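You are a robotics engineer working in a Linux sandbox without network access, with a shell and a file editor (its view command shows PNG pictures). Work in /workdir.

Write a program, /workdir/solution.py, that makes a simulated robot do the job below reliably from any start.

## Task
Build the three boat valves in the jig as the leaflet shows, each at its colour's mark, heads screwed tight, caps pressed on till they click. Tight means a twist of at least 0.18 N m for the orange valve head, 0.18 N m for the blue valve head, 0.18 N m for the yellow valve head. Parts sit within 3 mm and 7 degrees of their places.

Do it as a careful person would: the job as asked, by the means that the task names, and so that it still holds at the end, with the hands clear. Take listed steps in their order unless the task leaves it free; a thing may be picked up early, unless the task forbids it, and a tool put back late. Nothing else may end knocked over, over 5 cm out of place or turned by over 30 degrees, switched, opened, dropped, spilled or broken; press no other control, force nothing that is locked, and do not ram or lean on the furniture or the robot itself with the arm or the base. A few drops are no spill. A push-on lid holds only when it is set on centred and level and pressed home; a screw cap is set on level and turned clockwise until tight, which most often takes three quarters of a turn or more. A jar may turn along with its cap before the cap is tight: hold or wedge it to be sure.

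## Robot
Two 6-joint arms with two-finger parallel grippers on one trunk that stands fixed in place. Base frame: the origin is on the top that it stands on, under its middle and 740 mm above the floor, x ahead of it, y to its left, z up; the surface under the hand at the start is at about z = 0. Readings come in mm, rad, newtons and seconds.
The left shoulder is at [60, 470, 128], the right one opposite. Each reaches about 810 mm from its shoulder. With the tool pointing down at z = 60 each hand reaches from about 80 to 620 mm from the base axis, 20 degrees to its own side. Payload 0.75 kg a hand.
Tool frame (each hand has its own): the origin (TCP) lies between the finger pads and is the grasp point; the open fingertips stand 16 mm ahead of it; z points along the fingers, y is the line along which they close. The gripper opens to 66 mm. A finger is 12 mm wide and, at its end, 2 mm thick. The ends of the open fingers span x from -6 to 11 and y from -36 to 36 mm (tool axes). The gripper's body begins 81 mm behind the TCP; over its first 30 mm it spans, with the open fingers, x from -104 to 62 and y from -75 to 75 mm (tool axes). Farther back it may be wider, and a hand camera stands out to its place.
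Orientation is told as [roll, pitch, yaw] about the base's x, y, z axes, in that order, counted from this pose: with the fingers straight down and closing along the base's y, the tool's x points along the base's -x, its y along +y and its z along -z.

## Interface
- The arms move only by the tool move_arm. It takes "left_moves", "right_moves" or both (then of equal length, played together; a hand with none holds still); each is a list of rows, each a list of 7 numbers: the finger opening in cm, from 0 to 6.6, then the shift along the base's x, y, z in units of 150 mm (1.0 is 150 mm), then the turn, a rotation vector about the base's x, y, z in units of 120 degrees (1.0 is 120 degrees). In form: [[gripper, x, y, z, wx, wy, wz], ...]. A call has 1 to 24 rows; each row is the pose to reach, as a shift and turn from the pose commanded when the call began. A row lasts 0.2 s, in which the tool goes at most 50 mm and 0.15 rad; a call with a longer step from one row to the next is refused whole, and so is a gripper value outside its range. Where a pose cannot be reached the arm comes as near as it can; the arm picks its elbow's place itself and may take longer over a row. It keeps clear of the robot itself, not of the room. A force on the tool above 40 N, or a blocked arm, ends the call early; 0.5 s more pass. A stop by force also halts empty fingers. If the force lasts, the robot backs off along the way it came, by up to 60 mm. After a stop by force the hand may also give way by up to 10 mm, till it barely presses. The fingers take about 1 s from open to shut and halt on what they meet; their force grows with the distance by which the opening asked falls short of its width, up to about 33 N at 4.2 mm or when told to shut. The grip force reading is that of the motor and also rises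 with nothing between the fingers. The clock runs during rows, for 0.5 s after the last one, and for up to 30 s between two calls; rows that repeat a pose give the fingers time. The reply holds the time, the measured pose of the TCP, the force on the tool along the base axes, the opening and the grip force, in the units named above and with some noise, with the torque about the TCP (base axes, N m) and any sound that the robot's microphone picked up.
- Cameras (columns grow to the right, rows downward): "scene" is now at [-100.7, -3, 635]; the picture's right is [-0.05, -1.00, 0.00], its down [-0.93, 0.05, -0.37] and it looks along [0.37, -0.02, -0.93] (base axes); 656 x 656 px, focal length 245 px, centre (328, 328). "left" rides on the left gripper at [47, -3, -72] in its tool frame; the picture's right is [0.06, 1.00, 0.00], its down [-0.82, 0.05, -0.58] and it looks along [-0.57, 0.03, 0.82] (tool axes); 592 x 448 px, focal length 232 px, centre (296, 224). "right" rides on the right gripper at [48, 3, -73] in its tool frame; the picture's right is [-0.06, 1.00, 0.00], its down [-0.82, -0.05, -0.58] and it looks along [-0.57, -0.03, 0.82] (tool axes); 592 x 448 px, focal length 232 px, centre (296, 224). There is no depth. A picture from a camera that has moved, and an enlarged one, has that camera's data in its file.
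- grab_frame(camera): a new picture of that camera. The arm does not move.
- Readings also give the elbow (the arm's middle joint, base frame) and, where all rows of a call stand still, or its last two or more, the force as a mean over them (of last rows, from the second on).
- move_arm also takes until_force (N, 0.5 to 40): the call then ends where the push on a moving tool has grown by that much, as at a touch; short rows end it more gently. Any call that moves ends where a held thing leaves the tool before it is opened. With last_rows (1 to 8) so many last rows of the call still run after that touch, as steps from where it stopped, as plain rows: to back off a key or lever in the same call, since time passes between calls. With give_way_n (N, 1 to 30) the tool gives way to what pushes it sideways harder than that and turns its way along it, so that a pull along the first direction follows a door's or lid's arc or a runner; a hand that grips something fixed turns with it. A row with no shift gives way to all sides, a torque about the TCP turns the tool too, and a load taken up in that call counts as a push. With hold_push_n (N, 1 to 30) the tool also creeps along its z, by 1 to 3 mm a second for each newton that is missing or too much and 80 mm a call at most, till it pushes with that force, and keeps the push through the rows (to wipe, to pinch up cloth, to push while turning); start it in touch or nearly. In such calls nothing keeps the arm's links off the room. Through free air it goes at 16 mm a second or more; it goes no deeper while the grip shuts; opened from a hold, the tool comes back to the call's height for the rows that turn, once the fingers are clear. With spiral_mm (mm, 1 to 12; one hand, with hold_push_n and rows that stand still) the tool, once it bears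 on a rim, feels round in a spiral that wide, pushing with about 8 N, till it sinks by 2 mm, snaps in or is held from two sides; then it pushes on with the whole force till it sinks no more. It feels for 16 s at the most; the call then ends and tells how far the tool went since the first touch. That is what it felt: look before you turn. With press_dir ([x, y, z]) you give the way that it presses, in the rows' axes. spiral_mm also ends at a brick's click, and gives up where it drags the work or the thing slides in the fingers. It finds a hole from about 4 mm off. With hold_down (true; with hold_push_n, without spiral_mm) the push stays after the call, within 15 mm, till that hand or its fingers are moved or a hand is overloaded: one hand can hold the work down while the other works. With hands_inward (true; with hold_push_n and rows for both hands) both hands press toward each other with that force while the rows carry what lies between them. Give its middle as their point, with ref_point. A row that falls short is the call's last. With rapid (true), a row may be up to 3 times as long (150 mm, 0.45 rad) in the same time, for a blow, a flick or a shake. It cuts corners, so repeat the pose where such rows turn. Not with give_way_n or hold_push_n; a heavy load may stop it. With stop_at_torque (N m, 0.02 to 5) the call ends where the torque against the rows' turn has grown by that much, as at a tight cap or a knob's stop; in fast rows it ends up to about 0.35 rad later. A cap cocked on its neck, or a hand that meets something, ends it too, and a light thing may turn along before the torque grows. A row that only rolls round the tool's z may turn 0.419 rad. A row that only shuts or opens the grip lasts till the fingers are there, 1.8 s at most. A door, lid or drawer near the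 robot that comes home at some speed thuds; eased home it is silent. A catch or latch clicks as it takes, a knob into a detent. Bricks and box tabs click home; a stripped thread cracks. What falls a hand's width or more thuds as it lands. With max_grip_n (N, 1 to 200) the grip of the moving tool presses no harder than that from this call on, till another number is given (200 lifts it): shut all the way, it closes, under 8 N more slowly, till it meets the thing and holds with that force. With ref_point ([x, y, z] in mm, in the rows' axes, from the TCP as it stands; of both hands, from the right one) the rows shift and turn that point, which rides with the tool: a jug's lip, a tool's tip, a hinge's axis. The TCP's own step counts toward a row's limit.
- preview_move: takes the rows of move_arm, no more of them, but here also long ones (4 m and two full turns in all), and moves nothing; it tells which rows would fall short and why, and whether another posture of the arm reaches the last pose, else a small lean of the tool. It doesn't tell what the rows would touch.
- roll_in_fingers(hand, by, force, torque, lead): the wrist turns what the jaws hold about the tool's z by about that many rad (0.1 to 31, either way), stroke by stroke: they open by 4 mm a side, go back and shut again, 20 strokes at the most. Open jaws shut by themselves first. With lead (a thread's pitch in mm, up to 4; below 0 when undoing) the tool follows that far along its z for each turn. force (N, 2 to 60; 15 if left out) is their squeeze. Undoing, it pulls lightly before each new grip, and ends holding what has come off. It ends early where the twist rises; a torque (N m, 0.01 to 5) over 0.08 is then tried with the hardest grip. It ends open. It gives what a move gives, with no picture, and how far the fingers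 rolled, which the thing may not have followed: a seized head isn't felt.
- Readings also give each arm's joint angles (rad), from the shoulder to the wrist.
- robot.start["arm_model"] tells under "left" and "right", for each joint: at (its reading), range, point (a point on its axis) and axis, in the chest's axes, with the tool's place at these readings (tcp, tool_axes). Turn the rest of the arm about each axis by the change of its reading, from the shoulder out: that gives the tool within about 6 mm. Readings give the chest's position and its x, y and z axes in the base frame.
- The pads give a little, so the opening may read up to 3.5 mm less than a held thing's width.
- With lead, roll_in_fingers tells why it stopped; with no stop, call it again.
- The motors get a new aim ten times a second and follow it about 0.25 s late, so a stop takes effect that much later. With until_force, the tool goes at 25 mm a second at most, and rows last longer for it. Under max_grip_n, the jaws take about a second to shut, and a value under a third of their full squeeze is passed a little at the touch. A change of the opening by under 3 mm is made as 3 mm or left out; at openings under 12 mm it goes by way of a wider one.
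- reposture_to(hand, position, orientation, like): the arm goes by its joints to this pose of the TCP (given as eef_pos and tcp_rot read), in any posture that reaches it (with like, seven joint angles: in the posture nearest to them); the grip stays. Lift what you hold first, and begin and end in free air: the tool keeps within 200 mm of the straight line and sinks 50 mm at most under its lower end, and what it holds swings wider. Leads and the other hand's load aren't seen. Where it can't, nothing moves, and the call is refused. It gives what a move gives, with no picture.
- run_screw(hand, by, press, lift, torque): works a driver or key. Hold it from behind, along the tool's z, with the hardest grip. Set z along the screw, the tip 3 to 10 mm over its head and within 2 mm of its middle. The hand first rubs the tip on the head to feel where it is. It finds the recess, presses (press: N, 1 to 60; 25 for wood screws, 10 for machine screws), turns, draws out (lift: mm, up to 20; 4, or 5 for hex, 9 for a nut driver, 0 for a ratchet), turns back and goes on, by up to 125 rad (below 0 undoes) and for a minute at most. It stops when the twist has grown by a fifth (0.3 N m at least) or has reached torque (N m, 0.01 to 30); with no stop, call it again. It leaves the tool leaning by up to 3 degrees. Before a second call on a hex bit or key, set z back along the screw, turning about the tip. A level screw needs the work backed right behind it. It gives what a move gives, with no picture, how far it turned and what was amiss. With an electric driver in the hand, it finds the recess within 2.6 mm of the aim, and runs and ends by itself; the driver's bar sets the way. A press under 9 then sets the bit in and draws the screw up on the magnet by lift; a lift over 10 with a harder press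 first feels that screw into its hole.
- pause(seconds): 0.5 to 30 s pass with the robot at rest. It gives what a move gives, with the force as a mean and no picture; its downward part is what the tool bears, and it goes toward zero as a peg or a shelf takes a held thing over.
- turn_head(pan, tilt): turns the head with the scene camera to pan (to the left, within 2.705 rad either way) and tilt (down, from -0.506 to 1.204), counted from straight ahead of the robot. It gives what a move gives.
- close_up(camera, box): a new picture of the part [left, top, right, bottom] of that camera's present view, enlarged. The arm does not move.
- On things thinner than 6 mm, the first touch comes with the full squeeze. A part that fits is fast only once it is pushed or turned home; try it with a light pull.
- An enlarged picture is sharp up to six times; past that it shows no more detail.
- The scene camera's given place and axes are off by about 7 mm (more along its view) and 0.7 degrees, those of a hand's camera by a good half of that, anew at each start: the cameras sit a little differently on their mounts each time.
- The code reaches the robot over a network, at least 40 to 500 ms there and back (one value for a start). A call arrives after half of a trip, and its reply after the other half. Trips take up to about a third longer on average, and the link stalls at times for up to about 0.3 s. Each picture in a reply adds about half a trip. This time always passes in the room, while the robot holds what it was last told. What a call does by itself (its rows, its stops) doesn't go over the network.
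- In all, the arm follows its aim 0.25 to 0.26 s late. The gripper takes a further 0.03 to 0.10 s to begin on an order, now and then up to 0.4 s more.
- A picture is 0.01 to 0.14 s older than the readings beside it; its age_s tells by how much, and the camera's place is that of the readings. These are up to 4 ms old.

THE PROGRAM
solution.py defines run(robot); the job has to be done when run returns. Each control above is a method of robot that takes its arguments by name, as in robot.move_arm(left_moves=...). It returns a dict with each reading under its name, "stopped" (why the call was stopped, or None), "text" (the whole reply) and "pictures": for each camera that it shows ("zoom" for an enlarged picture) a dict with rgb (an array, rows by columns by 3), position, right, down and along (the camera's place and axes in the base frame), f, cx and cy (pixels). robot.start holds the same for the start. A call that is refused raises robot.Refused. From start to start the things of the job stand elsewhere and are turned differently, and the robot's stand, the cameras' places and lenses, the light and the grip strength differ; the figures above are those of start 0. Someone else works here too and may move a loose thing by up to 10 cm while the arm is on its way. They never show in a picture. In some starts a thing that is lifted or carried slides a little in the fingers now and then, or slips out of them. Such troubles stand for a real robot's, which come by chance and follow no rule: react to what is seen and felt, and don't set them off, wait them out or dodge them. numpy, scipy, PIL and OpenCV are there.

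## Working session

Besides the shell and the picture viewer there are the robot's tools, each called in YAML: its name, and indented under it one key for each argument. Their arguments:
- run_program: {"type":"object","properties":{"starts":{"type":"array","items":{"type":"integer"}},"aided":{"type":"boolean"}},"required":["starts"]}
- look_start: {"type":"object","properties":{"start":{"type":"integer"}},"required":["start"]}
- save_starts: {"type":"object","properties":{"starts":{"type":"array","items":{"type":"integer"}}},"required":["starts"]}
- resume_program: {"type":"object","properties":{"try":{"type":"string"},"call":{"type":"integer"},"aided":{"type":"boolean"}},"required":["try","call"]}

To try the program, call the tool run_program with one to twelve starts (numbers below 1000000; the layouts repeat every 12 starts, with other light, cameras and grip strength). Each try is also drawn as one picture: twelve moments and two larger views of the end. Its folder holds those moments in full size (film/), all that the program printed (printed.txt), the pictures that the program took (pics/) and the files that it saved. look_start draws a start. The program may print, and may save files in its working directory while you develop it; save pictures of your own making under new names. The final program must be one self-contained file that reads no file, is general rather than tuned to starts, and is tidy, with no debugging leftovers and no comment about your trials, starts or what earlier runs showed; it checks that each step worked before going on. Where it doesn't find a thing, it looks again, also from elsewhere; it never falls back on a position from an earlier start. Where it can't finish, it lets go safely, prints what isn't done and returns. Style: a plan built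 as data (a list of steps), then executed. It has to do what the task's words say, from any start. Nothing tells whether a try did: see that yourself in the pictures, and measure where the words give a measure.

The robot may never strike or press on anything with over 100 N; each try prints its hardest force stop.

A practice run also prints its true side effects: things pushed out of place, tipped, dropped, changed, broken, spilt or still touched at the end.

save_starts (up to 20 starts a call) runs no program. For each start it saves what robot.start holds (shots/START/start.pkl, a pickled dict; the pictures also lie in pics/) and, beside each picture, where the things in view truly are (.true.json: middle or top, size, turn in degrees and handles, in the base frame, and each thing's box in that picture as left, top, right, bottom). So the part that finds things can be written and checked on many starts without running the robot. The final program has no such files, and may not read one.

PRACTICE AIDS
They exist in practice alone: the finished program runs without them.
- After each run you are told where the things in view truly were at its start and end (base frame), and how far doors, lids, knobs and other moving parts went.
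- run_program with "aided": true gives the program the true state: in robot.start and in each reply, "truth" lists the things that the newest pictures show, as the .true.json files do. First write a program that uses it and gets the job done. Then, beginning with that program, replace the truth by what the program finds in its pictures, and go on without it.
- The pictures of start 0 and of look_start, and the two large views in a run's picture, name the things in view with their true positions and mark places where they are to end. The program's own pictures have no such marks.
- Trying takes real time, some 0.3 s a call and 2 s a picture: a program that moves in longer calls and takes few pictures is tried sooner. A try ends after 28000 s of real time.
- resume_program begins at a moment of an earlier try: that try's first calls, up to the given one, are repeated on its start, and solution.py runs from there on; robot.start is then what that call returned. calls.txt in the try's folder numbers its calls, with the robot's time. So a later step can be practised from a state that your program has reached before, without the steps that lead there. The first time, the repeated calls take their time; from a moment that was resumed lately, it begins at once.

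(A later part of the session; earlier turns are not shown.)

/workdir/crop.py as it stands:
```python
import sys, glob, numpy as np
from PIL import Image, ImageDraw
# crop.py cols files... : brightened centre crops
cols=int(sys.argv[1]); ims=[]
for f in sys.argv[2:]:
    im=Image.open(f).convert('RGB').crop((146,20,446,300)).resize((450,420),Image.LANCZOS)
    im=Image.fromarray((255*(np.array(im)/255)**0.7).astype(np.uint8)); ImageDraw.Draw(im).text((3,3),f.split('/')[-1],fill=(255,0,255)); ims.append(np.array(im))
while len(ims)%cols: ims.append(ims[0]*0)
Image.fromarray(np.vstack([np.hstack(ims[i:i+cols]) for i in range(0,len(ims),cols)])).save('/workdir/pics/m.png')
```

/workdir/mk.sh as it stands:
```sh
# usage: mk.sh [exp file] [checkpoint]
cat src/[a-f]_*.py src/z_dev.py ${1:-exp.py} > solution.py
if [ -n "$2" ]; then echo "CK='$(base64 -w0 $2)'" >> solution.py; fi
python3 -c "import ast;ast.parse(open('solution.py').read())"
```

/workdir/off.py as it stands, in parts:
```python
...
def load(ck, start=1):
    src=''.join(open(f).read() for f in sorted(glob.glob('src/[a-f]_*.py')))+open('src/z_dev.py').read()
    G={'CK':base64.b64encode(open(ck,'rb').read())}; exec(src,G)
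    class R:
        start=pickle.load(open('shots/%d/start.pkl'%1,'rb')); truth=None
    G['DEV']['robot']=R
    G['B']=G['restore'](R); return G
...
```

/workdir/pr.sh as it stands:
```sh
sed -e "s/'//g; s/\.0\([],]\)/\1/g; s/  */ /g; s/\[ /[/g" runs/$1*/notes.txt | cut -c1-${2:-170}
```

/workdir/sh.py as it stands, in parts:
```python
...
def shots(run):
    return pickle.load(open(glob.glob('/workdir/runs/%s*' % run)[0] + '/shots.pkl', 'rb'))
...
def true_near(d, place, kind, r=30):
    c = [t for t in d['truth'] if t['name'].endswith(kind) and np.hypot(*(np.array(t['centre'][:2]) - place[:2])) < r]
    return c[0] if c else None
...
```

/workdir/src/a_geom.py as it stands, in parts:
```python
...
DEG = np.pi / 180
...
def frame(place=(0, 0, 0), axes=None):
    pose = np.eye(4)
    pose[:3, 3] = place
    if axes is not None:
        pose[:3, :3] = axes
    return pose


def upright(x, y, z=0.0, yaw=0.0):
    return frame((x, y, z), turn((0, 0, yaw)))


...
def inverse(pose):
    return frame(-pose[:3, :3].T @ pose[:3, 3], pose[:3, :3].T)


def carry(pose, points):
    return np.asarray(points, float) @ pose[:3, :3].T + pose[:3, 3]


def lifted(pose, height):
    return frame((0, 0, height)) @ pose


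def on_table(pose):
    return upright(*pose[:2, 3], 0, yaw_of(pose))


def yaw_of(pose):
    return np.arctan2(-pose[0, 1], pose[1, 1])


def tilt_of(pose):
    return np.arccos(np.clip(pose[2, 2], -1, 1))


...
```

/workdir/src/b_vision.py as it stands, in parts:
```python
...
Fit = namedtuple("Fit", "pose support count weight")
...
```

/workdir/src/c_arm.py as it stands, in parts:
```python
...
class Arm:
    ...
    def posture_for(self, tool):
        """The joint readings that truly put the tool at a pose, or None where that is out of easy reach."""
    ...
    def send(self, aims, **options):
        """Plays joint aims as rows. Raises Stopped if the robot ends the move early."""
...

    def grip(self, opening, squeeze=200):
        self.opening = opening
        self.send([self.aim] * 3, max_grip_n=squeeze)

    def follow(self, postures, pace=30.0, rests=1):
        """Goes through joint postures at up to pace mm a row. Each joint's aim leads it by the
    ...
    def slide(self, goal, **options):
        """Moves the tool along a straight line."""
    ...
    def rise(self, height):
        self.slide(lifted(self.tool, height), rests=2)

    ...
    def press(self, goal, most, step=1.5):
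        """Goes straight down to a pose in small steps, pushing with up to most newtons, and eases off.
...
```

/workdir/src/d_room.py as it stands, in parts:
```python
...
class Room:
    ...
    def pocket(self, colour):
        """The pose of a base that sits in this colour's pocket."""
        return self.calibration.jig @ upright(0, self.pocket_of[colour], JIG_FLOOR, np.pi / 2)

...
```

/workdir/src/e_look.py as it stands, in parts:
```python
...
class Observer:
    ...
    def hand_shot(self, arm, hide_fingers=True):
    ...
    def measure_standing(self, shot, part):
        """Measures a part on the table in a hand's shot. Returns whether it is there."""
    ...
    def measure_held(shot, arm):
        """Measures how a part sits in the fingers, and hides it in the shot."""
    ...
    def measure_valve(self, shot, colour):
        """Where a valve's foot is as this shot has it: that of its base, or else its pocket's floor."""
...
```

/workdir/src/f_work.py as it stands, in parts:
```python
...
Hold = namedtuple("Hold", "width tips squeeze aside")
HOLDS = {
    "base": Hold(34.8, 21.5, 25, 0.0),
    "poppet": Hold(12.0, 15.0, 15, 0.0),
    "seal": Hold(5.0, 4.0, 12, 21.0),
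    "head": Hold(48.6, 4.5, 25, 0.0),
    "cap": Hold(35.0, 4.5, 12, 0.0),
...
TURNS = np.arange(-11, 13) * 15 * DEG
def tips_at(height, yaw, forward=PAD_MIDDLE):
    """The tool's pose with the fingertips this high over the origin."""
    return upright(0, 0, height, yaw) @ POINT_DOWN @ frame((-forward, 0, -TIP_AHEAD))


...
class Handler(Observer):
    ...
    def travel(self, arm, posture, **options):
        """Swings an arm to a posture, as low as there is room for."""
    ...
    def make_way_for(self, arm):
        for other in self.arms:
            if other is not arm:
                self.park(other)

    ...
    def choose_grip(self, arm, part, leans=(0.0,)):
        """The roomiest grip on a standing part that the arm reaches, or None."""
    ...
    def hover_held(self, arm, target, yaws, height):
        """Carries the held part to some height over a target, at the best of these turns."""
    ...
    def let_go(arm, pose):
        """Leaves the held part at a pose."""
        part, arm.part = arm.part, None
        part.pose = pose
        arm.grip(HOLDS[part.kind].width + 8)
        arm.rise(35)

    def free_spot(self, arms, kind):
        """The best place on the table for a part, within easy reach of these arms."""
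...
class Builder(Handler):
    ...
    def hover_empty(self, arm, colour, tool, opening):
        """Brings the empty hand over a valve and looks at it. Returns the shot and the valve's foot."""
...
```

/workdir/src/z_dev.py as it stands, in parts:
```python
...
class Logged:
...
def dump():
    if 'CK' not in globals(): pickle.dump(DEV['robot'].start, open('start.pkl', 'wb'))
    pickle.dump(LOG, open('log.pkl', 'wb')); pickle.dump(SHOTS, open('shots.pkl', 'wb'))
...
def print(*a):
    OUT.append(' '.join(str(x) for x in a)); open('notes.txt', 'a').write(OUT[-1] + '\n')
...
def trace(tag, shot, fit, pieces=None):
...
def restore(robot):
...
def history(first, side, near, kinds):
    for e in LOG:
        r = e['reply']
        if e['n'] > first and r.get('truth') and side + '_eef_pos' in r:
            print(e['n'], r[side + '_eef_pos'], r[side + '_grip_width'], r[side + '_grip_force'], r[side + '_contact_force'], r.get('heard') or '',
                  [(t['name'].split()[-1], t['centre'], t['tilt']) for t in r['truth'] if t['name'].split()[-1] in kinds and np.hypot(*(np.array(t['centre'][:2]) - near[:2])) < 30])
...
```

View /workdir/pics/m.png

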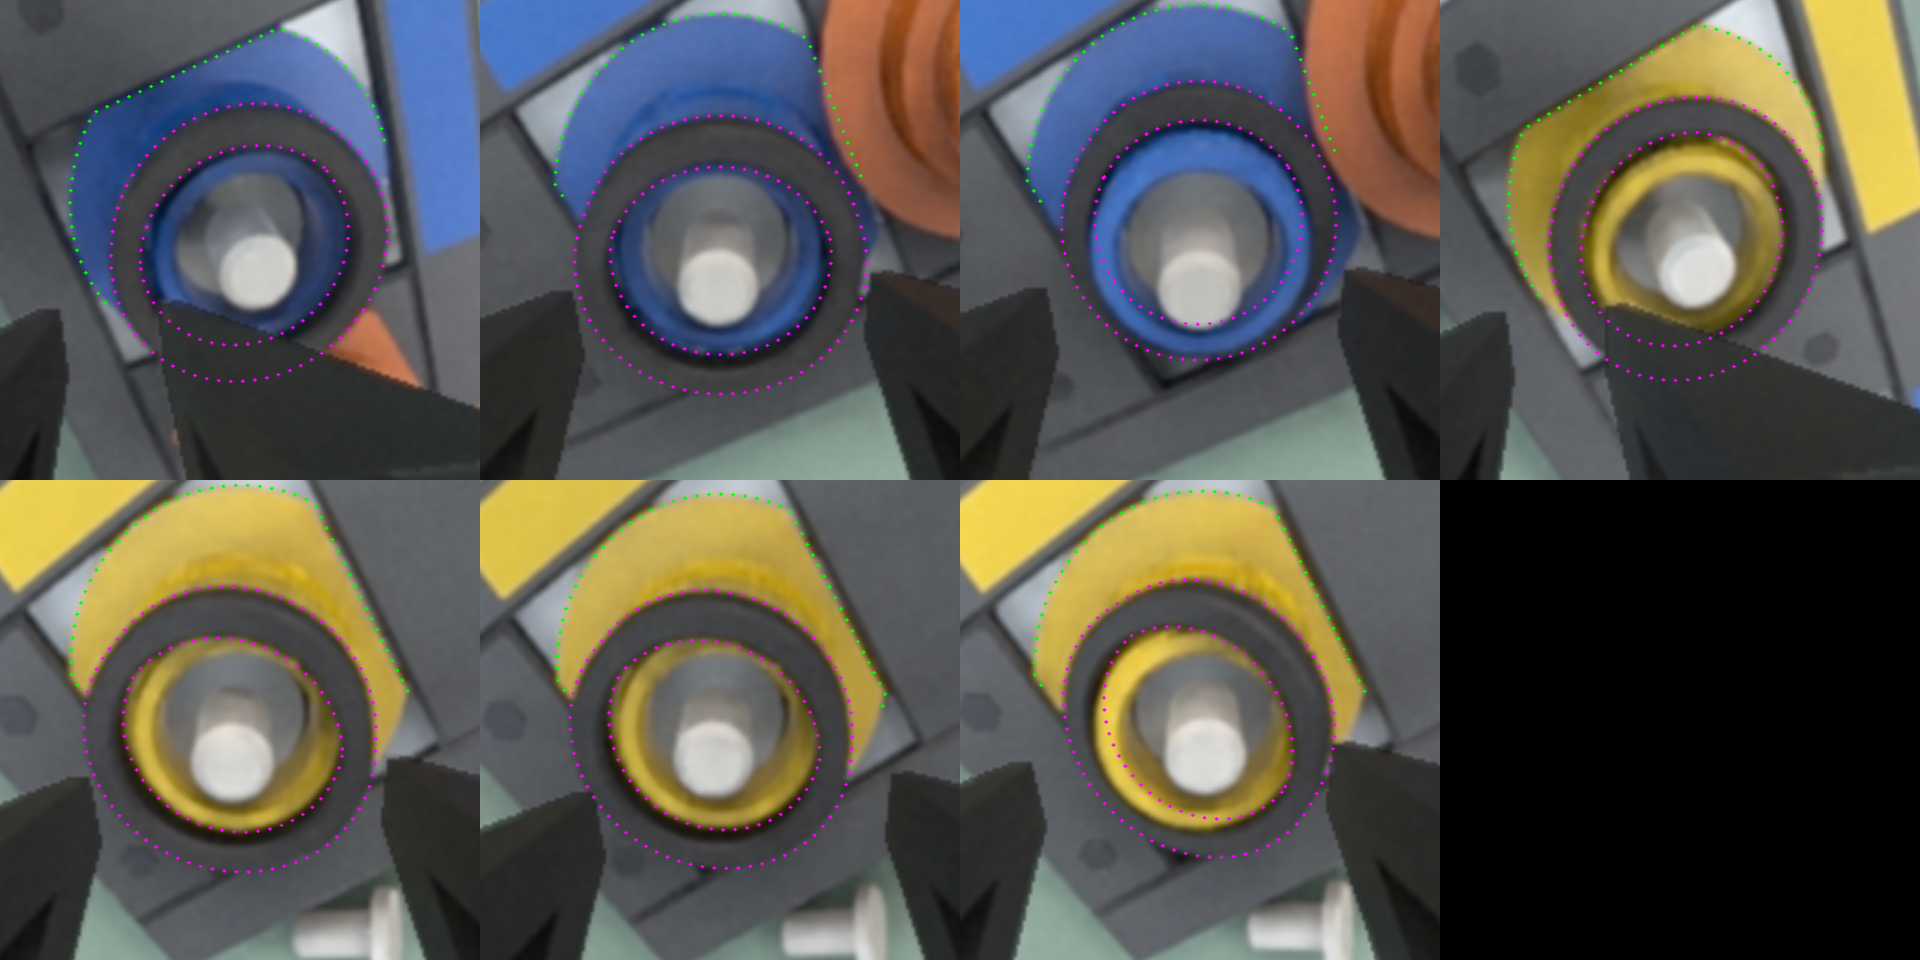

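```bash
cd /workdir && cat > t_tips.py <<'E'
from sh import *
for run in ('020_start2', '020_start0'):
  L = pickle.load(open('runs/%s/log.pkl' % run, 'rb'))
  for d in shots(run):
    if d['part'] and d['part']['kind'] in ('seal', 'poppet') and d['n'] < 600:
        p = d['tool'] @ d['held']; t = true_near(d, p[:3, 3], d['part']['kind'])
        if not t: continue
        tip = carry(d['tool'], (2.8, 0, 16.5))
        r = L[d['n'] - 2]['reply']
        print(d['n'], d['side'], d['part']['kind'], 'tips on part %.1f' % (tip[2] - p[2, 3]), 'tips - true underside %.1f' % (tip[2] - t['foot_top_z'][0]), 'cal-read', d['tool'][:3, 3] - r[d['side'] + '_eef_pos'], 'tool tilt %.1f' % (180 - tilt_of(d['tool']) / DEG))
E
python3 t_tips.py
```

```text
191 left poppet tips on part 13.0 tips - true underside 13.5 cal-read [2.19 3.31 1.02] tool tilt 1.1
194 left poppet tips on part 13.2 tips - true underside 13.2 cal-read [ 0.23  1.46 -0.96] tool tilt 0.3
245 left poppet tips on part 13.5 tips - true underside 13.8 cal-read [ 1.77  0.89 -0.45] tool tilt 0.4
248 left poppet tips on part 13.9 tips - true underside 13.5 cal-read [-1.08  1.59 -1.44] tool tilt 0.6
274 left poppet tips on part 13.5 tips - true underside 13.2 cal-read [-0.87  2.09 -0.46] tool tilt 0.6
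278 left poppet tips on part 14.1 tips - true underside 13.8 cal-read [-0.19  1.36 -1.55] tool tilt 0.4
301 right poppet tips on part 13.7 tips - true underside 13.3 cal-read [-2.09  0.58  2.49] tool tilt 0.3
304 right poppet tips on part 13.8 tips - true underside 14.8 cal-read [-1.52  0.61  2.34] tool tilt 0.7
339 left seal tips on part 2.4 tips - true underside 4.0 cal-read [2.65 1.74 0.98] tool tilt 1.0
342 left seal tips on part 2.4 tips - true underside 3.3 cal-read [ 0.48  1.09 -0.87] tool tilt 0.1
346 left seal tips on part 3.2 tips - true underside 2.8 cal-read [ 0.26  0.53 -0.98] tool tilt 0.2
369 left seal tips on part 1.8 tips - true underside 2.1 cal-read [ 0.42  0.8  -0.95] tool tilt 0.0
372 left seal tips on part 2.0 tips - true underside 2.0 cal-read [ 0.41  1.04 -0.73] tool tilt 0.1
376 left seal tips on part 2.0 tips - true underside 2.2 cal-read [-0.03  0.85 -1.09] tool tilt 0.5
399 left seal tips on part 2.3 tips - true underside 3.0 cal-read [ 0.36  0.71 -0.9 ] tool tilt 0.4
402 left seal tips on part 2.6 tips - true underside 2.4 cal-read [ 0.36  1.35 -0.7 ] tool tilt 0.3
406 left seal tips on part 2.5 tips - true underside 2.6 cal-read [ 0.5   0.66 -0.98] tool tilt 0.6
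428 left seal tips on part 2.6 tips - true underside 3.0 cal-read [ 0.32  0.93 -0.87] tool tilt 0.1
431 left seal tips on part 2.8 tips - true underside 3.2 cal-read [ 0.11  1.11 -0.47] tool tilt 0.3
435 left seal tips on part 2.8 tips - true underside 3.5 cal-read [ 0.2   0.72 -0.87] tool tilt 0.7
458 right seal tips on part 2.9 tips - true underside 3.1 cal-read [-1.27 -0.18  2.75] tool tilt 0.4
461 right seal tips on part 3.6 tips - true underside 4.5 cal-read [-2.11  0.71  3.14] tool tilt 0.3
514 right seal tips on part 1.2 tips - true underside 0.8 cal-read [-2.18  0.33  3.29] tool tilt 0.3
517 right seal tips on part 1.6 tips - true underside 2.0 cal-read [-1.27  0.3   2.76] tool tilt 0.5
200 right poppet tips on part 18.3 tips - true underside 18.7 cal-read [ 6.48 -8.05  0.92] tool tilt 0.2
203 right poppet tips on part 18.2 tips - true underside 18.6 cal-read [ 9.27 -6.34  0.74] tool tilt 0.2
230 left poppet tips on part 14.0 tips - true underside 15.2 cal-read [-6.36 -8.55  0.99] tool tilt 1.2
233 left poppet tips on part 14.5 tips - true underside 15.6 cal-read [-1.5  -2.95 -0.62] tool tilt 0.2
257 right poppet tips on part 15.4 tips - true underside 15.5 cal-read [11.01 -3.28  1.31] tool tilt 0.1
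260 right poppet tips on part 15.3 tips - true underside 16.4 cal-read [ 8.06 -7.31  0.77] tool tilt 0.3
289 left poppet tips on part 18.1 tips - true underside 18.1 cal-read [ 6.45  6.14 -0.03] tool tilt 29.9
293 left poppet tips on part 19.1 tips - true underside 23.3 cal-read [ 8.41 -3.73  1.55] tool tilt 30.4
313 right poppet tips on part 11.3 tips - true underside 11.6 cal-read [10.96 -3.08  1.23] tool tilt 0.7
316 right poppet tips on part 11.1 tips - true underside 11.7 cal-read [ 6.09 -7.78  0.13] tool tilt 1.5
```

```bash
cd /workdir && cat > t_creep.py <<'E'
import pickle, numpy as np
np.set_printoptions(precision=1, suppress=True, linewidth=200)
for run in ('020_start2', '020_start0'):
  L = [e for e in pickle.load(open('runs/%s/log.pkl' % run, 'rb'))]
  prev = None; k = 0
  for e in L:
    if e['call'] != 'move_arm': continue
    side = 'left' if 'left_moves' in e['args'] else 'right'; rows = np.array(e['args'][side + '_moves'])
    r = e['reply']
    if prev is not None and 'max_grip_n' in e['args'] and k < 26:
        k += 1
        print(e['n'], side, 'open %.1f' % rows[0, 0], 'w %.1f->%.1f' % (prev[side + '_grip_width'], r[side + '_grip_width']), 'dt %.1f' % (r['time'] - prev['time']), np.array(r[side + '_eef_pos']) - prev[side + '_eef_pos'],
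              (np.array(r[side + '_joint angles']) - prev[side + '_joint angles'])[[0,1,3,4,5,6]] * 1000, 'F', prev[side + '_contact_force'], r[side + '_contact_force'])
    prev = r
  break
E
python3 t_creep.py
```

```text
52 left open 0.0 w 53.0->34.1 dt 1.6 [-0.3  0.2 -1.3] [ 0.  4.  2.  3.  2. -5.] F [1.0, 1.2, 1.8] [0.0, 0.8, 5.1]
90 left open 4.3 w 34.1->43.2 dt 1.4 [-0.2  0.8  0.1] [ 0.  0.  0. -1.  3.  0.] F [1.0, -2.7, -1.9] [1.6, -3.1, -0.4]
106 right open 0.0 w 53.0->34.1 dt 1.6 [-0.3 -0.8 -1.4] [ 0.  0.  5.  0. -2.  0.] F [0.7, 0.3, 2.6] [-2.4, -2.1, 3.7]
123 right open 4.3 w 34.1->43.2 dt 1.4 [ 0.3 -0.1 -0.1] [-2.  0.  0.  0.  0.  0.] F [-0.7, 0.2, 2.2] [0.2, 0.1, 1.0]
137 left open 0.0 w 53.0->33.7 dt 1.6 [-0.2  0.3 -1.7] [ 4.  4.  0. -5.  0.  7.] F [1.2, -1.2, 2.2] [-0.2, 0.1, 5.4]
150 left open 4.3 w 33.7->42.6 dt 1.3 [ 0.   0.1 -0.3] [ 0.  0.  0.  0. -1.  4.] F [-0.1, -1.2, 7.0] [-0.6, -1.3, 2.4]
160 right open 0.0 w 53.0->33.8 dt 1.6 [ 0.1  0.  -1.7] [ 0.  1.  2.  0. -2.  0.] F [-0.5, 1.2, 1.5] [0.7, 2.9, 7.6]
178 right open 4.3 w 33.8->42.8 dt 1.3 [ 0.5 -0.4 -0.2] [-2.  0.  0. -3.  0.  0.] F [-1.9, -1.5, 4.6] [-0.6, -0.9, 1.0]
189 left open 0.0 w 29.6->10.9 dt 2.2 [-0.4  0.  -1.1] [ 7.  2.  1. -9. -7. 18.] F [-0.2, -1.5, 2.4] [1.4, -1.2, 4.3]
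208 left open 2.0 w 10.8->18.6 dt 1.4 [ 0.2  0.1 -0.5] [ 0.  0.  2. -2. -3.  0.] F [0.3, -1.1, 5.8] [0.4, -0.9, 4.6]
211 left open 2.9 w 18.6->28.6 dt 1.8 [ 1.1 -0.4  1.9] [ 0.  0. -5. -3.  3.  2.] F [-0.3, -0.5, -4.0] [-0.2, 0.5, -2.7]
220 right open 4.0 w 29.8->39.8 dt 1.5 [-0.4  0.8  0.1] [-6.  0.  0.  2. -1.  0.] F [-2.8, -2.3, 0.9] [-1.2, -1.6, 0.7]
230 right open 4.0 w 29.8->39.8 dt 1.5 [-0.7  0.8 -0.3] [-6. -2.  0.  2. -2.  0.] F [-3.1, -1.6, -0.1] [0.3, -1.7, 0.6]
243 left open 0.0 w 28.6->10.8 dt 2.1 [ 0.6  0.2 -0.8] [ 0.  0.  3. -4. -6.  4.] F [-0.2, -1.2, 2.0] [0.4, -1.9, 6.1]
263 left open 2.0 w 10.8->19.2 dt 1.3 [-0.1  0.3 -0.1] [0. 0. 0. 0. 0. 0.] F [-0.4, -1.0, 5.9] [-2.9, 3.9, 3.1]
272 left open 0.0 w 29.8->10.8 dt 2.2 [-0.9 -0.4 -1.6] [ -1.   1.   3.   8.  -3. -10.] F [1.1, 0.3, 2.9] [2.2, 0.0, 5.2]
287 left open 2.0 w 10.7->19.8 dt 1.4 [-0.4 -0.1 -0.1] [0. 0. 2. 2. 0. 0.] F [-0.4, -1.2, 4.8] [-0.3, -1.6, 1.2]
299 right open 0.0 w 29.8->10.8 dt 2.2 [-0.5 -0.4 -1.9] [-2.  4.  3.  3. -3.  0.] F [-0.1, -0.4, 1.2] [0.1, -2.6, 1.2]
327 right open 2.0 w 10.8->19.6 dt 1.4 [-0.6  0.4 -0.3] [ 0.  0.  0.  5. -2. -1.] F [0.8, -1.3, 5.6] [-0.3, 0.3, 3.9]
337 left open 0.0 w 22.8->5.5 dt 2.5 [-0.9  0.3 -0.8] [ 0.  0.  3.  7. -3. -5.] F [1.5, -0.3, 2.0] [0.2, 1.5, 2.8]
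354 left open 1.3 w 5.5->13.4 dt 1.3 [ 0.1  0.2 -1.8] [ 0.  4.  0.  0. -2.  0.] F [-1.9, 2.7, 9.4] [-0.3, 0.3, 0.4]
367 left open 0.0 w 23.4->5.5 dt 2.2 [-1.6  0.3 -0.7] [ 0.  1.  2.  7. -1. -2.] F [0.3, -0.7, 1.4] [-0.8, 1.6, 4.8]
384 left open 1.3 w 5.5->13.5 dt 1.4 [-0.5  0.2 -1.8] [2. 3. 0. 0. 0. 0.] F [-0.4, 4.7, 7.7] [1.0, 2.5, 5.5]
397 left open 0.0 w 23.5->5.5 dt 2.7 [-0.3  0.3 -2. ] [ 0.  0.  5.  2. -8. -7.] F [-0.1, -0.9, 2.7] [0.8, -0.2, 3.4]
413 left open 1.3 w 5.5->13.5 dt 1.4 [-0.1 -1.5 -1.4] [ 0.  3.  0.  0. -9.  0.] F [-0.2, 3.4, 9.5] [0.6, -0.3, 1.0]
426 left open 0.0 w 22.5->5.5 dt 2.5 [-0.1  0.4 -1.4] [ 0.  2.  0.  0.  0. -5.] F [-0.1, -1.0, 2.1] [0.3, 0.8, 4.7]
```

```bash
cd /workdir && python3 - <<'E'
s=open('src/c_arm.py').read()
s=s.replace('''    def grip(self, opening, squeeze=200):
        self.opening = opening
        self.send([self.aim] * 3, max_grip_n=squeeze)
''','''    def grip(self, opening, squeeze=200):
        """Opens or shuts the fingers, with the joints' aims eased so that the tool does not creep."""
        aim, self.opening, self.preload = self.aim - self.preload, opening, np.zeros(6)
        self.send([aim] * 3, max_grip_n=squeeze)
''')
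open('src/c_arm.py','w').write(s)
E
cat > exp.py <<'E'
HOLDS['seal'] = Hold(47.0, 2.0, 24, 0.0)
def run(robot):
    robot = Logged(robot)
    try:
        B = restore(robot); arm = B.arms[1]; colour = 'yellow'; n0 = DEV['n']
        across = np.arctan2(*(B.room.pocket(colour)[:2, 3] - arm.shoulder)[::-1]) - arm.clockwise * np.pi / 2
        seal = B.room.built[colour].pop()
        shot, foot = B.hover_empty.__func__(type('X', (), dict(make_way_for=B.make_way_for, room=B.room, travel=B.travel, hand_shot=B.hand_shot, measure_valve=staticmethod(lambda s, c: B.room.pocket(c))))(), arm, colour, tips_at(40, across), 60)
        arm.slide(foot @ tips_at(38, across), pace=4)
        arm.press(foot @ tips_at(31, across), 6)
        arm.grip(0.0, 8)
        arm.rise(30); arm.part = seal; arm.held = inverse(tips_at(1, 0))
        spot = B.free_spot([arm], 'seal'); B.hover_held(arm, spot, TURNS, 35)
        arm.press(lifted(arm.tool, -30), 5, 4.0)
        B.let_go(arm, on_table(arm.tool @ arm.held)); B.room.loose.append(seal)
        history(n0, 'right', spot[:3, 3], ('seal',)); n0 = DEV['n']
        part = seal; grip = B.choose_grip(arm, part)
        tool = lambda h: lifted(frame(part.pose[:3, 3]) @ grip, h)
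        arm.opening = 65; arm.slide(tool(30), rests=2); B.measure_standing(B.hand_shot(arm), part)
        arm.slide(tool(8), pace=4); arm.press(tool(0), 6)
        for sq in (4, 12, 200):
            arm.grip(0.0, sq); trace('grip', B.hand_shot(arm, False), Fit(part.pose, 0, 0, 0), part.pieces)
        arm.part, arm.held = part, inverse(arm.tool) @ part.pose; B.room.loose.remove(part)
        arm.rise(40); B.measure_held(B.hand_shot(arm), arm)
        history(n0, 'right', spot[:3, 3], ('seal',)); n0 = DEV['n']
        B.hover_held(arm, lifted(B.room.pocket(colour), 34), TURNS, 16)
        shot = B.hand_shot(arm); B.measure_held(shot, arm); foot = B.measure_valve(shot, colour)
        foot = foot @ upright(0, 0, 0, yaw_of(inverse(foot) @ part.pose))
        tool = lambda h: foot @ frame((0, 0, h)) @ inverse(arm.held)
        arm.slide(tool(41), pace=4); arm.press(tool(35.5), 8); arm.press(tool(17), 30)
        trace('grip', B.hand_shot(arm, False), Fit(tool(18) @ arm.held, 0, 0, 0), part.pieces)
        arm.grip(60); arm.rise(30)
        history(n0, 'right', foot[:3, 3], ('seal', 'base'))
    except Exception: print(traceback.format_exc())
    dump()
E
sh mk.sh exp.py runs/020_start2/ck_539.pkl
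```

```text
(no output)
```

resume_program:
  try: "020_start2"
  call: 539
  aided: true

```text
start 2: the program ran to its end; ended at 760 s after 34 calls; force stops 0; side effects: boat seal is still touched; boat base yellow is still touched; picture: runs/022_start2/film.png
truly, at the start (base frame, mm): orange valve base middle [382.0, 276.0, 17.0], turned -100.0 degrees; white poppet middle [399.0, 415.0, 13.0], turned 161.0 degrees; black seal middle [91.0, -32.0, 4.0], turned 149.0 degrees; blue valve base middle [383.0, -41.0, 17.0], turned -83.0 degrees; white poppet middle [234.0, 326.0, 13.0], turned -1.0 degrees; black seal middle [204.0, 264.0, 4.0], turned -75.0 degrees; yellow valve base middle [358.0, 77.0, 17.0], turned 100.0 degrees; white poppet middle [141.0, 133.0, 13.0], turned -99.0 degrees; black seal middle [203.0, 485.0, 4.0], turned 132.0 degrees; orange valve head middle [412.0, -151.0, 14.0], turned -31.0 degrees; orange dust cap middle [360.0, -398.0, 8.0], turned 108.0 degrees; blue valve head middle [191.0, -181.0, 14.0], turned 107.0 degrees; blue dust cap middle [587.0, -304.0, 8.0], turned 35.0 degrees; yellow valve head middle [420.0, -252.0, 14.0], turned -90.0 degrees; yellow dust cap middle [164.0, -334.0, 8.0], turned -152.0 degrees; leaflet middle [602.0, -10.0, 133.0], turned -84.0 degrees
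truly, at the end (base frame, mm): orange valve base middle [268.0, 58.0, 37.0], turned -165.0 degrees; white poppet middle [123.0, -23.0, 70.0], turned -161.0 degrees; black seal middle [269.0, 0.0, 35.0], turned 137.0 degrees; blue valve base middle [269.0, 0.0, 30.0], turned -91.0 degrees; white poppet middle [341.0, -109.0, 9.0], turned 5.0 degrees; black seal middle [122.0, -22.0, 71.0], turned 14.0 degrees; yellow valve base middle [123.0, -23.0, 54.0], turned -141.0 degrees; white poppet middle [270.0, -1.0, 46.0], turned -85.0 degrees; black seal middle [203.0, 485.0, 4.0], turned 132.0 degrees; orange valve head middle [414.0, -154.0, 14.0], turned -38.0 degrees; orange dust cap middle [360.0, -398.0, 8.0], turned 108.0 degrees; blue valve head middle [191.0, -181.0, 14.0], turned 107.0 degrees; blue dust cap middle [587.0, -304.0, 8.0], turned 35.0 degrees; yellow valve head middle [420.0, -252.0, 14.0], turned -90.0 degrees; yellow dust cap middle [164.0, -334.0, 8.0], turned -152.0 degrees
```

```bash
cd /workdir && sh pr.sh 022_start2 200 | tail -42
```

```text
[539] travel right 28 1
[545] press 2.3/0/2.5 -0.5/0/0.6 [-1.5 -1.5 0.7]
[547] travel right 30 3
[552] press 28.3/3/1.4 26.8/6/0.7 [0.1 -0.5 2.8]
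540 [271.7, -98.8, 88.7] 60.5 0.1 [-2.6, -3.9, -0.5] []
541 [275.3, -96.2, 92.3] 60.5 0.1 [2.8, 4.7, -0.7] []
543 [273, -101.3, 64.1] 60.5 0.0 [-0.1, 1, 1.8] []
544 [272.9, -100.9, 61.1] 60.5 0.0 [-2, -3.5, 0.9] []
545 [273.4, -97.8, 58.3] 60.5 0.0 [-1.5, -1.5, 0.7] []
546 [273.4, -97.8, 58.2] 46.5 6.8 [1.5, 2.4, 1.7] []
547 [274.1, -97.2, 89] 46.5 6.5 [0.4, 0.5, -3.1] []
548 [145.4, -31, 93] 46.1 6.8 [-1.1, -4.7, -1.2] [(seal, [145, -32, 83], 10)]
549 [121.2, -26.2, 59.4] 46.1 6.8 [-0.4, 0.7, 0.7] [(seal, [121, -27, 49], 10)]
550 [122.2, -22.9, 47.2] 46.1 6.8 [0.1, 0.1, 0.4] [(seal, [122, -24, 37], 10)]
551 [122.8, -21.6, 45.5] 46.1 7.0 [0.5, 0.5, 0.7] [(seal, [122, -22, 36], 9)]
552 [122.7, -22.4, 44] 46.1 7.0 [0.1, -0.5, 2.8] [(seal, [122, -23, 34], 10)]
553 [122.7, -23.4, 43.9] 46.1 7.2 [-1.1, -3.6, -0.8] [(seal, [123, -24, 34], 10)]
554 [122.1, -22.6, 45] 55.1 0.1 [-0.5, -1.4, -1.7] [(seal, [123, -24, 34], 10)]
555 [122, -19.8, 83.9] 55.1 0.1 [-0.4, 0, -3.1] [(seal, [123, -24, 34], 10)]
[557] #129 0.32 black seal sup 0.26 n 118 [116.8 -10.7 4.15] yaw 89.9 tilt 1.1 TRUE [123, -24, 34] yaw 7.0 tilt 10 err [-6.15 13.24 -25.85]
[564] press 4.2/0/0.9 2.8/0/0.6 2.8/2/0.5 2.6/4/0.4 2.5/6/0.4 2.5/7/0.6 [-0.2 -3.7 10.5]
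[567] #130 grip sup 0.00 n 0 [120.11 -25.65 0. ] yaw 89.9 tilt 0.0 
[569] #131 grip sup 0.00 n 0 [120.11 -25.65 0. ] yaw 89.9 tilt 0.0 
[571] #132 grip sup 0.00 n 0 [120.11 -25.65 0. ] yaw 89.9 tilt 0.0 
[573] #133 held black seal sup 0.06 n 139 [119.15 -28.06 37.08] yaw 89.8 tilt 0.2 TRUE [122, -22, 71] yaw 14.0 tilt 10 err [-2.84 -6.05 -29.92]
Traceback (most recent call last):
 File "solution.py", line 1523, in run
 arm.rise(40); B.measure_held(B.hand_shot(arm), arm)
 ~~~~~~~~~~~~~~^^^^^^^^^^^^^^^^^^^^^^^
 File "solution.py", line 978, in measure_held
 raise Trouble(f"the {part} does not sit in the fingers as it should")
<run_path>.Trouble: the black seal does not sit in the fingers as it should
```

```bash
cd /workdir && cat > exp.py <<'E'
HOLDS['seal'] = Hold(47.0, 2.0, 24, 0.0)
def run(robot):
    robot = Logged(robot)
    try:
        B = restore(robot); arm = B.arms[1]
        for colour, squeezes, off in (('blue', (4, 12, 200), 0.0), ('yellow', (200,), 1.5)):
            n0 = DEV['n']
            part = min([p for p in B.room.loose if p.kind == 'seal'], key=lambda p: np.linalg.norm(p.pose[:2, 3] - arm.shoulder))
            grip = B.choose_grip(arm, part)
            tool = lambda h: lifted(frame(part.pose[:3, 3]) @ grip, h)
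            arm.opening = 65; B.make_way_for(arm); B.travel(arm, arm.posture_for(tool(40)), rests=2); B.measure_standing(B.hand_shot(arm), part)
            arm.slide(tool(8), pace=4); arm.press(tool(0), 6)
            for sq in squeezes:
                arm.grip(0.0, sq); trace('grip', B.hand_shot(arm, False), Fit(part.pose, 0, 0, 0), part.pieces)
            arm.part, arm.held = part, inverse(arm.tool) @ part.pose; B.room.loose.remove(part)
            near = part.pose[:3, 3].copy()
            arm.rise(40); B.measure_held(B.hand_shot(arm), arm)
            history(n0, 'right', near, ('seal',)); n0 = DEV['n']
            B.hover_held(arm, lifted(B.room.pocket(colour), 34), TURNS, 16)
            shot = B.hand_shot(arm); B.measure_held(shot, arm); foot = B.measure_valve(shot, colour)
            foot = foot @ upright(0, 0, 0, yaw_of(inverse(foot) @ part.pose))
            tool = lambda h: foot @ frame((0, 0, h)) @ inverse(arm.held) @ frame((off, 0, 0))
            arm.slide(tool(41), pace=4); arm.press(tool(35.5), 8); arm.press(tool(17), 30)
            trace('grip', B.hand_shot(arm, False), Fit(tool(18) @ arm.held, 0, 0, 0), part.pieces)
            arm.grip(60); arm.rise(30); arm.part = None; part.pose = lifted(B.room.pocket(colour), 18); B.room.built[colour].append(part)
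            history(n0, 'right', foot[:3, 3], ('seal', 'base'))
    except Exception: print(traceback.format_exc())
    dump()
E
sh mk.sh exp.py runs/020_start2/ck_448.pkl
```

```text
(no output)
```

resume_program:
  try: "020_start2"
  call: 448
  aided: true

```text
start 2: the program ran to its end; ended at 621 s after 17 calls; force stops 0; side effects: boat seal is still touched; picture: runs/023_start2/film.png
truly, at the start (base frame, mm): orange valve base middle [382.0, 276.0, 17.0], turned -100.0 degrees; white poppet middle [399.0, 415.0, 13.0], turned 161.0 degrees; black seal middle [91.0, -32.0, 4.0], turned 149.0 degrees; blue valve base middle [383.0, -41.0, 17.0], turned -83.0 degrees; white poppet middle [234.0, 326.0, 13.0], turned -1.0 degrees; black seal middle [204.0, 264.0, 4.0], turned -75.0 degrees; yellow valve base middle [358.0, 77.0, 17.0], turned 100.0 degrees; white poppet middle [141.0, 133.0, 13.0], turned -99.0 degrees; black seal middle [203.0, 485.0, 4.0], turned 132.0 degrees; orange valve head middle [412.0, -151.0, 14.0], turned -31.0 degrees; orange dust cap middle [360.0, -398.0, 8.0], turned 108.0 degrees; blue valve head middle [191.0, -181.0, 14.0], turned 107.0 degrees; blue dust cap middle [587.0, -304.0, 8.0], turned 35.0 degrees; yellow valve head middle [420.0, -252.0, 14.0], turned -90.0 degrees; yellow dust cap middle [164.0, -334.0, 8.0], turned -152.0 degrees; leaflet middle [602.0, -10.0, 133.0], turned -84.0 degrees
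truly, at the end (base frame, mm): orange valve base middle [268.0, 58.0, 37.0], turned -165.0 degrees; white poppet middle [271.0, -96.0, 46.0], turned 71.0 degrees; black seal middle [91.0, -31.0, 48.0], turned 150.0 degrees; blue valve base middle [270.0, -1.0, 30.0], turned -90.0 degrees; white poppet middle [341.0, -109.0, 9.0], turned 5.0 degrees; black seal middle [154.0, 35.0, 4.0], turned -101.0 degrees; yellow valve base middle [270.0, -96.0, 30.0], turned 90.0 degrees; white poppet middle [271.0, -1.0, 46.0], turned -84.0 degrees; black seal middle [203.0, 485.0, 4.0], turned 132.0 degrees; orange valve head middle [414.0, -154.0, 14.0], turned -38.0 degrees; orange dust cap middle [360.0, -398.0, 8.0], turned 108.0 degrees; blue valve head middle [191.0, -181.0, 14.0], turned 107.0 degrees; blue dust cap middle [587.0, -304.0, 8.0], turned 35.0 degrees; yellow valve head middle [420.0, -252.0, 14.0], turned -90.0 degrees; yellow dust cap middle [164.0, -334.0, 8.0], turned -152.0 degrees
```

```bash
cd /workdir; sh pr.sh 023_start2 170 | grep -v -e "jig" -e travel -e "] press" | tail -90
```

```text
[451] #104 0.68 black seal sup 0.94 n 125 [89.67 -34.37 -1.39] yaw -0.0 tilt 1.1 TRUE [91, -32, 4] yaw 149.0 tilt 0 err [-1.25 -2.39 -1.39]
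[459] #105 grip sup 0.00 n 0 [89.47 -34.3 0. ] yaw -0.0 tilt 0.0 
[461] #106 grip sup 0.00 n 0 [89.47 -34.3 0. ] yaw -0.0 tilt 0.0 
[463] #107 grip sup 0.00 n 0 [89.47 -34.3 0. ] yaw -0.0 tilt 0.0 
[465] #108 held black seal sup 0.15 n 104 [88.3 -35.28 42.91] yaw 0.0 tilt 0.5 TRUE [91, -31, 48] yaw 150.0 tilt 1 err [-2.7 -4.31 -1.09]
Traceback (most recent call last):
 File "solution.py", line 1516, in run
 arm.rise(40); B.measure_held(B.hand_shot(arm), arm)
 ~~~~~~~~~~~~~~^^^^^^^^^^^^^^^^^^^^^^^
 File "solution.py", line 978, in measure_held
 raise Trouble(f"the {part} does not sit in the fingers as it should")
<run_path>.Trouble: the black seal does not sit in the fingers as it should
```

```bash
cd /workdir && python3 crop.py 4 runs/023_start2/t105.jpg runs/023_start2/t106.jpg runs/023_start2/t107.jpg runs/023_start2/t108.jpg; python3 - <<'E'
import pickle
for e in pickle.load(open('/workdir/runs/023_start2/log.pkl','rb')):
    r=e['reply']
    if 'right_eef_pos' in r: print(e['n'], r['right_eef_pos'], r['right_grip_width'], r['right_grip_force'], [(t['centre'],t['size']) for t in r['truth'] if t['name'].endswith('seal') and t['centre'][0]<100])
E
```

```text
449 [88.3, -41.5, 44.4] 64.6 0.0 [([91.0, -32.0, 4.0], [47.0, 47.0, 8.0])]
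450 [88.5, -41.1, 44.4] 64.6 0.1 [([91.0, -32.0, 4.0], [47.0, 47.0, 8.0])]
452 [97.3, -34.2, 26.2] 64.6 0.0 [([91.0, -32.0, 4.0], [47.0, 47.0, 8.0])]
453 [95.4, -36.1, 23.9] 64.6 0.2 [([91.0, -32.0, 4.0], [47.0, 47.0, 8.0])]
454 [94.0, -37.0, 21.7] 64.6 0.0 [([91.0, -32.0, 4.0], [47.0, 47.0, 8.0])]
455 [93.8, -37.5, 18.7] 64.6 0.0 [([91.0, -32.0, 4.0], [47.0, 47.0, 8.0])]
456 [95.0, -36.7, 16.8] 64.6 0.0 [([91.0, -32.0, 4.0], [47.0, 47.0, 8.0])]
457 [95.2, -36.1, 15.4] 64.6 0.1 [([91.0, -32.0, 4.0], [47.0, 47.0, 8.0])]
458 [94.4, -36.3, 14.7] 45.8 0.6 [([91.0, -32.0, 4.0], [47.0, 47.0, 8.0])]
460 [94.8, -36.3, 14.9] 25.7 5.5 [([91.0, -32.0, 4.0], [47.0, 47.0, 8.0])]
462 [94.4, -36.2, 15.1] 21.8 25.3 [([90.0, -32.0, 4.0], [47.0, 47.0, 8.0])]
464 [93.9, -34.6, 58.7] 21.8 25.0 [([91.0, -31.0, 48.0], [47.0, 47.0, 8.0])]
```

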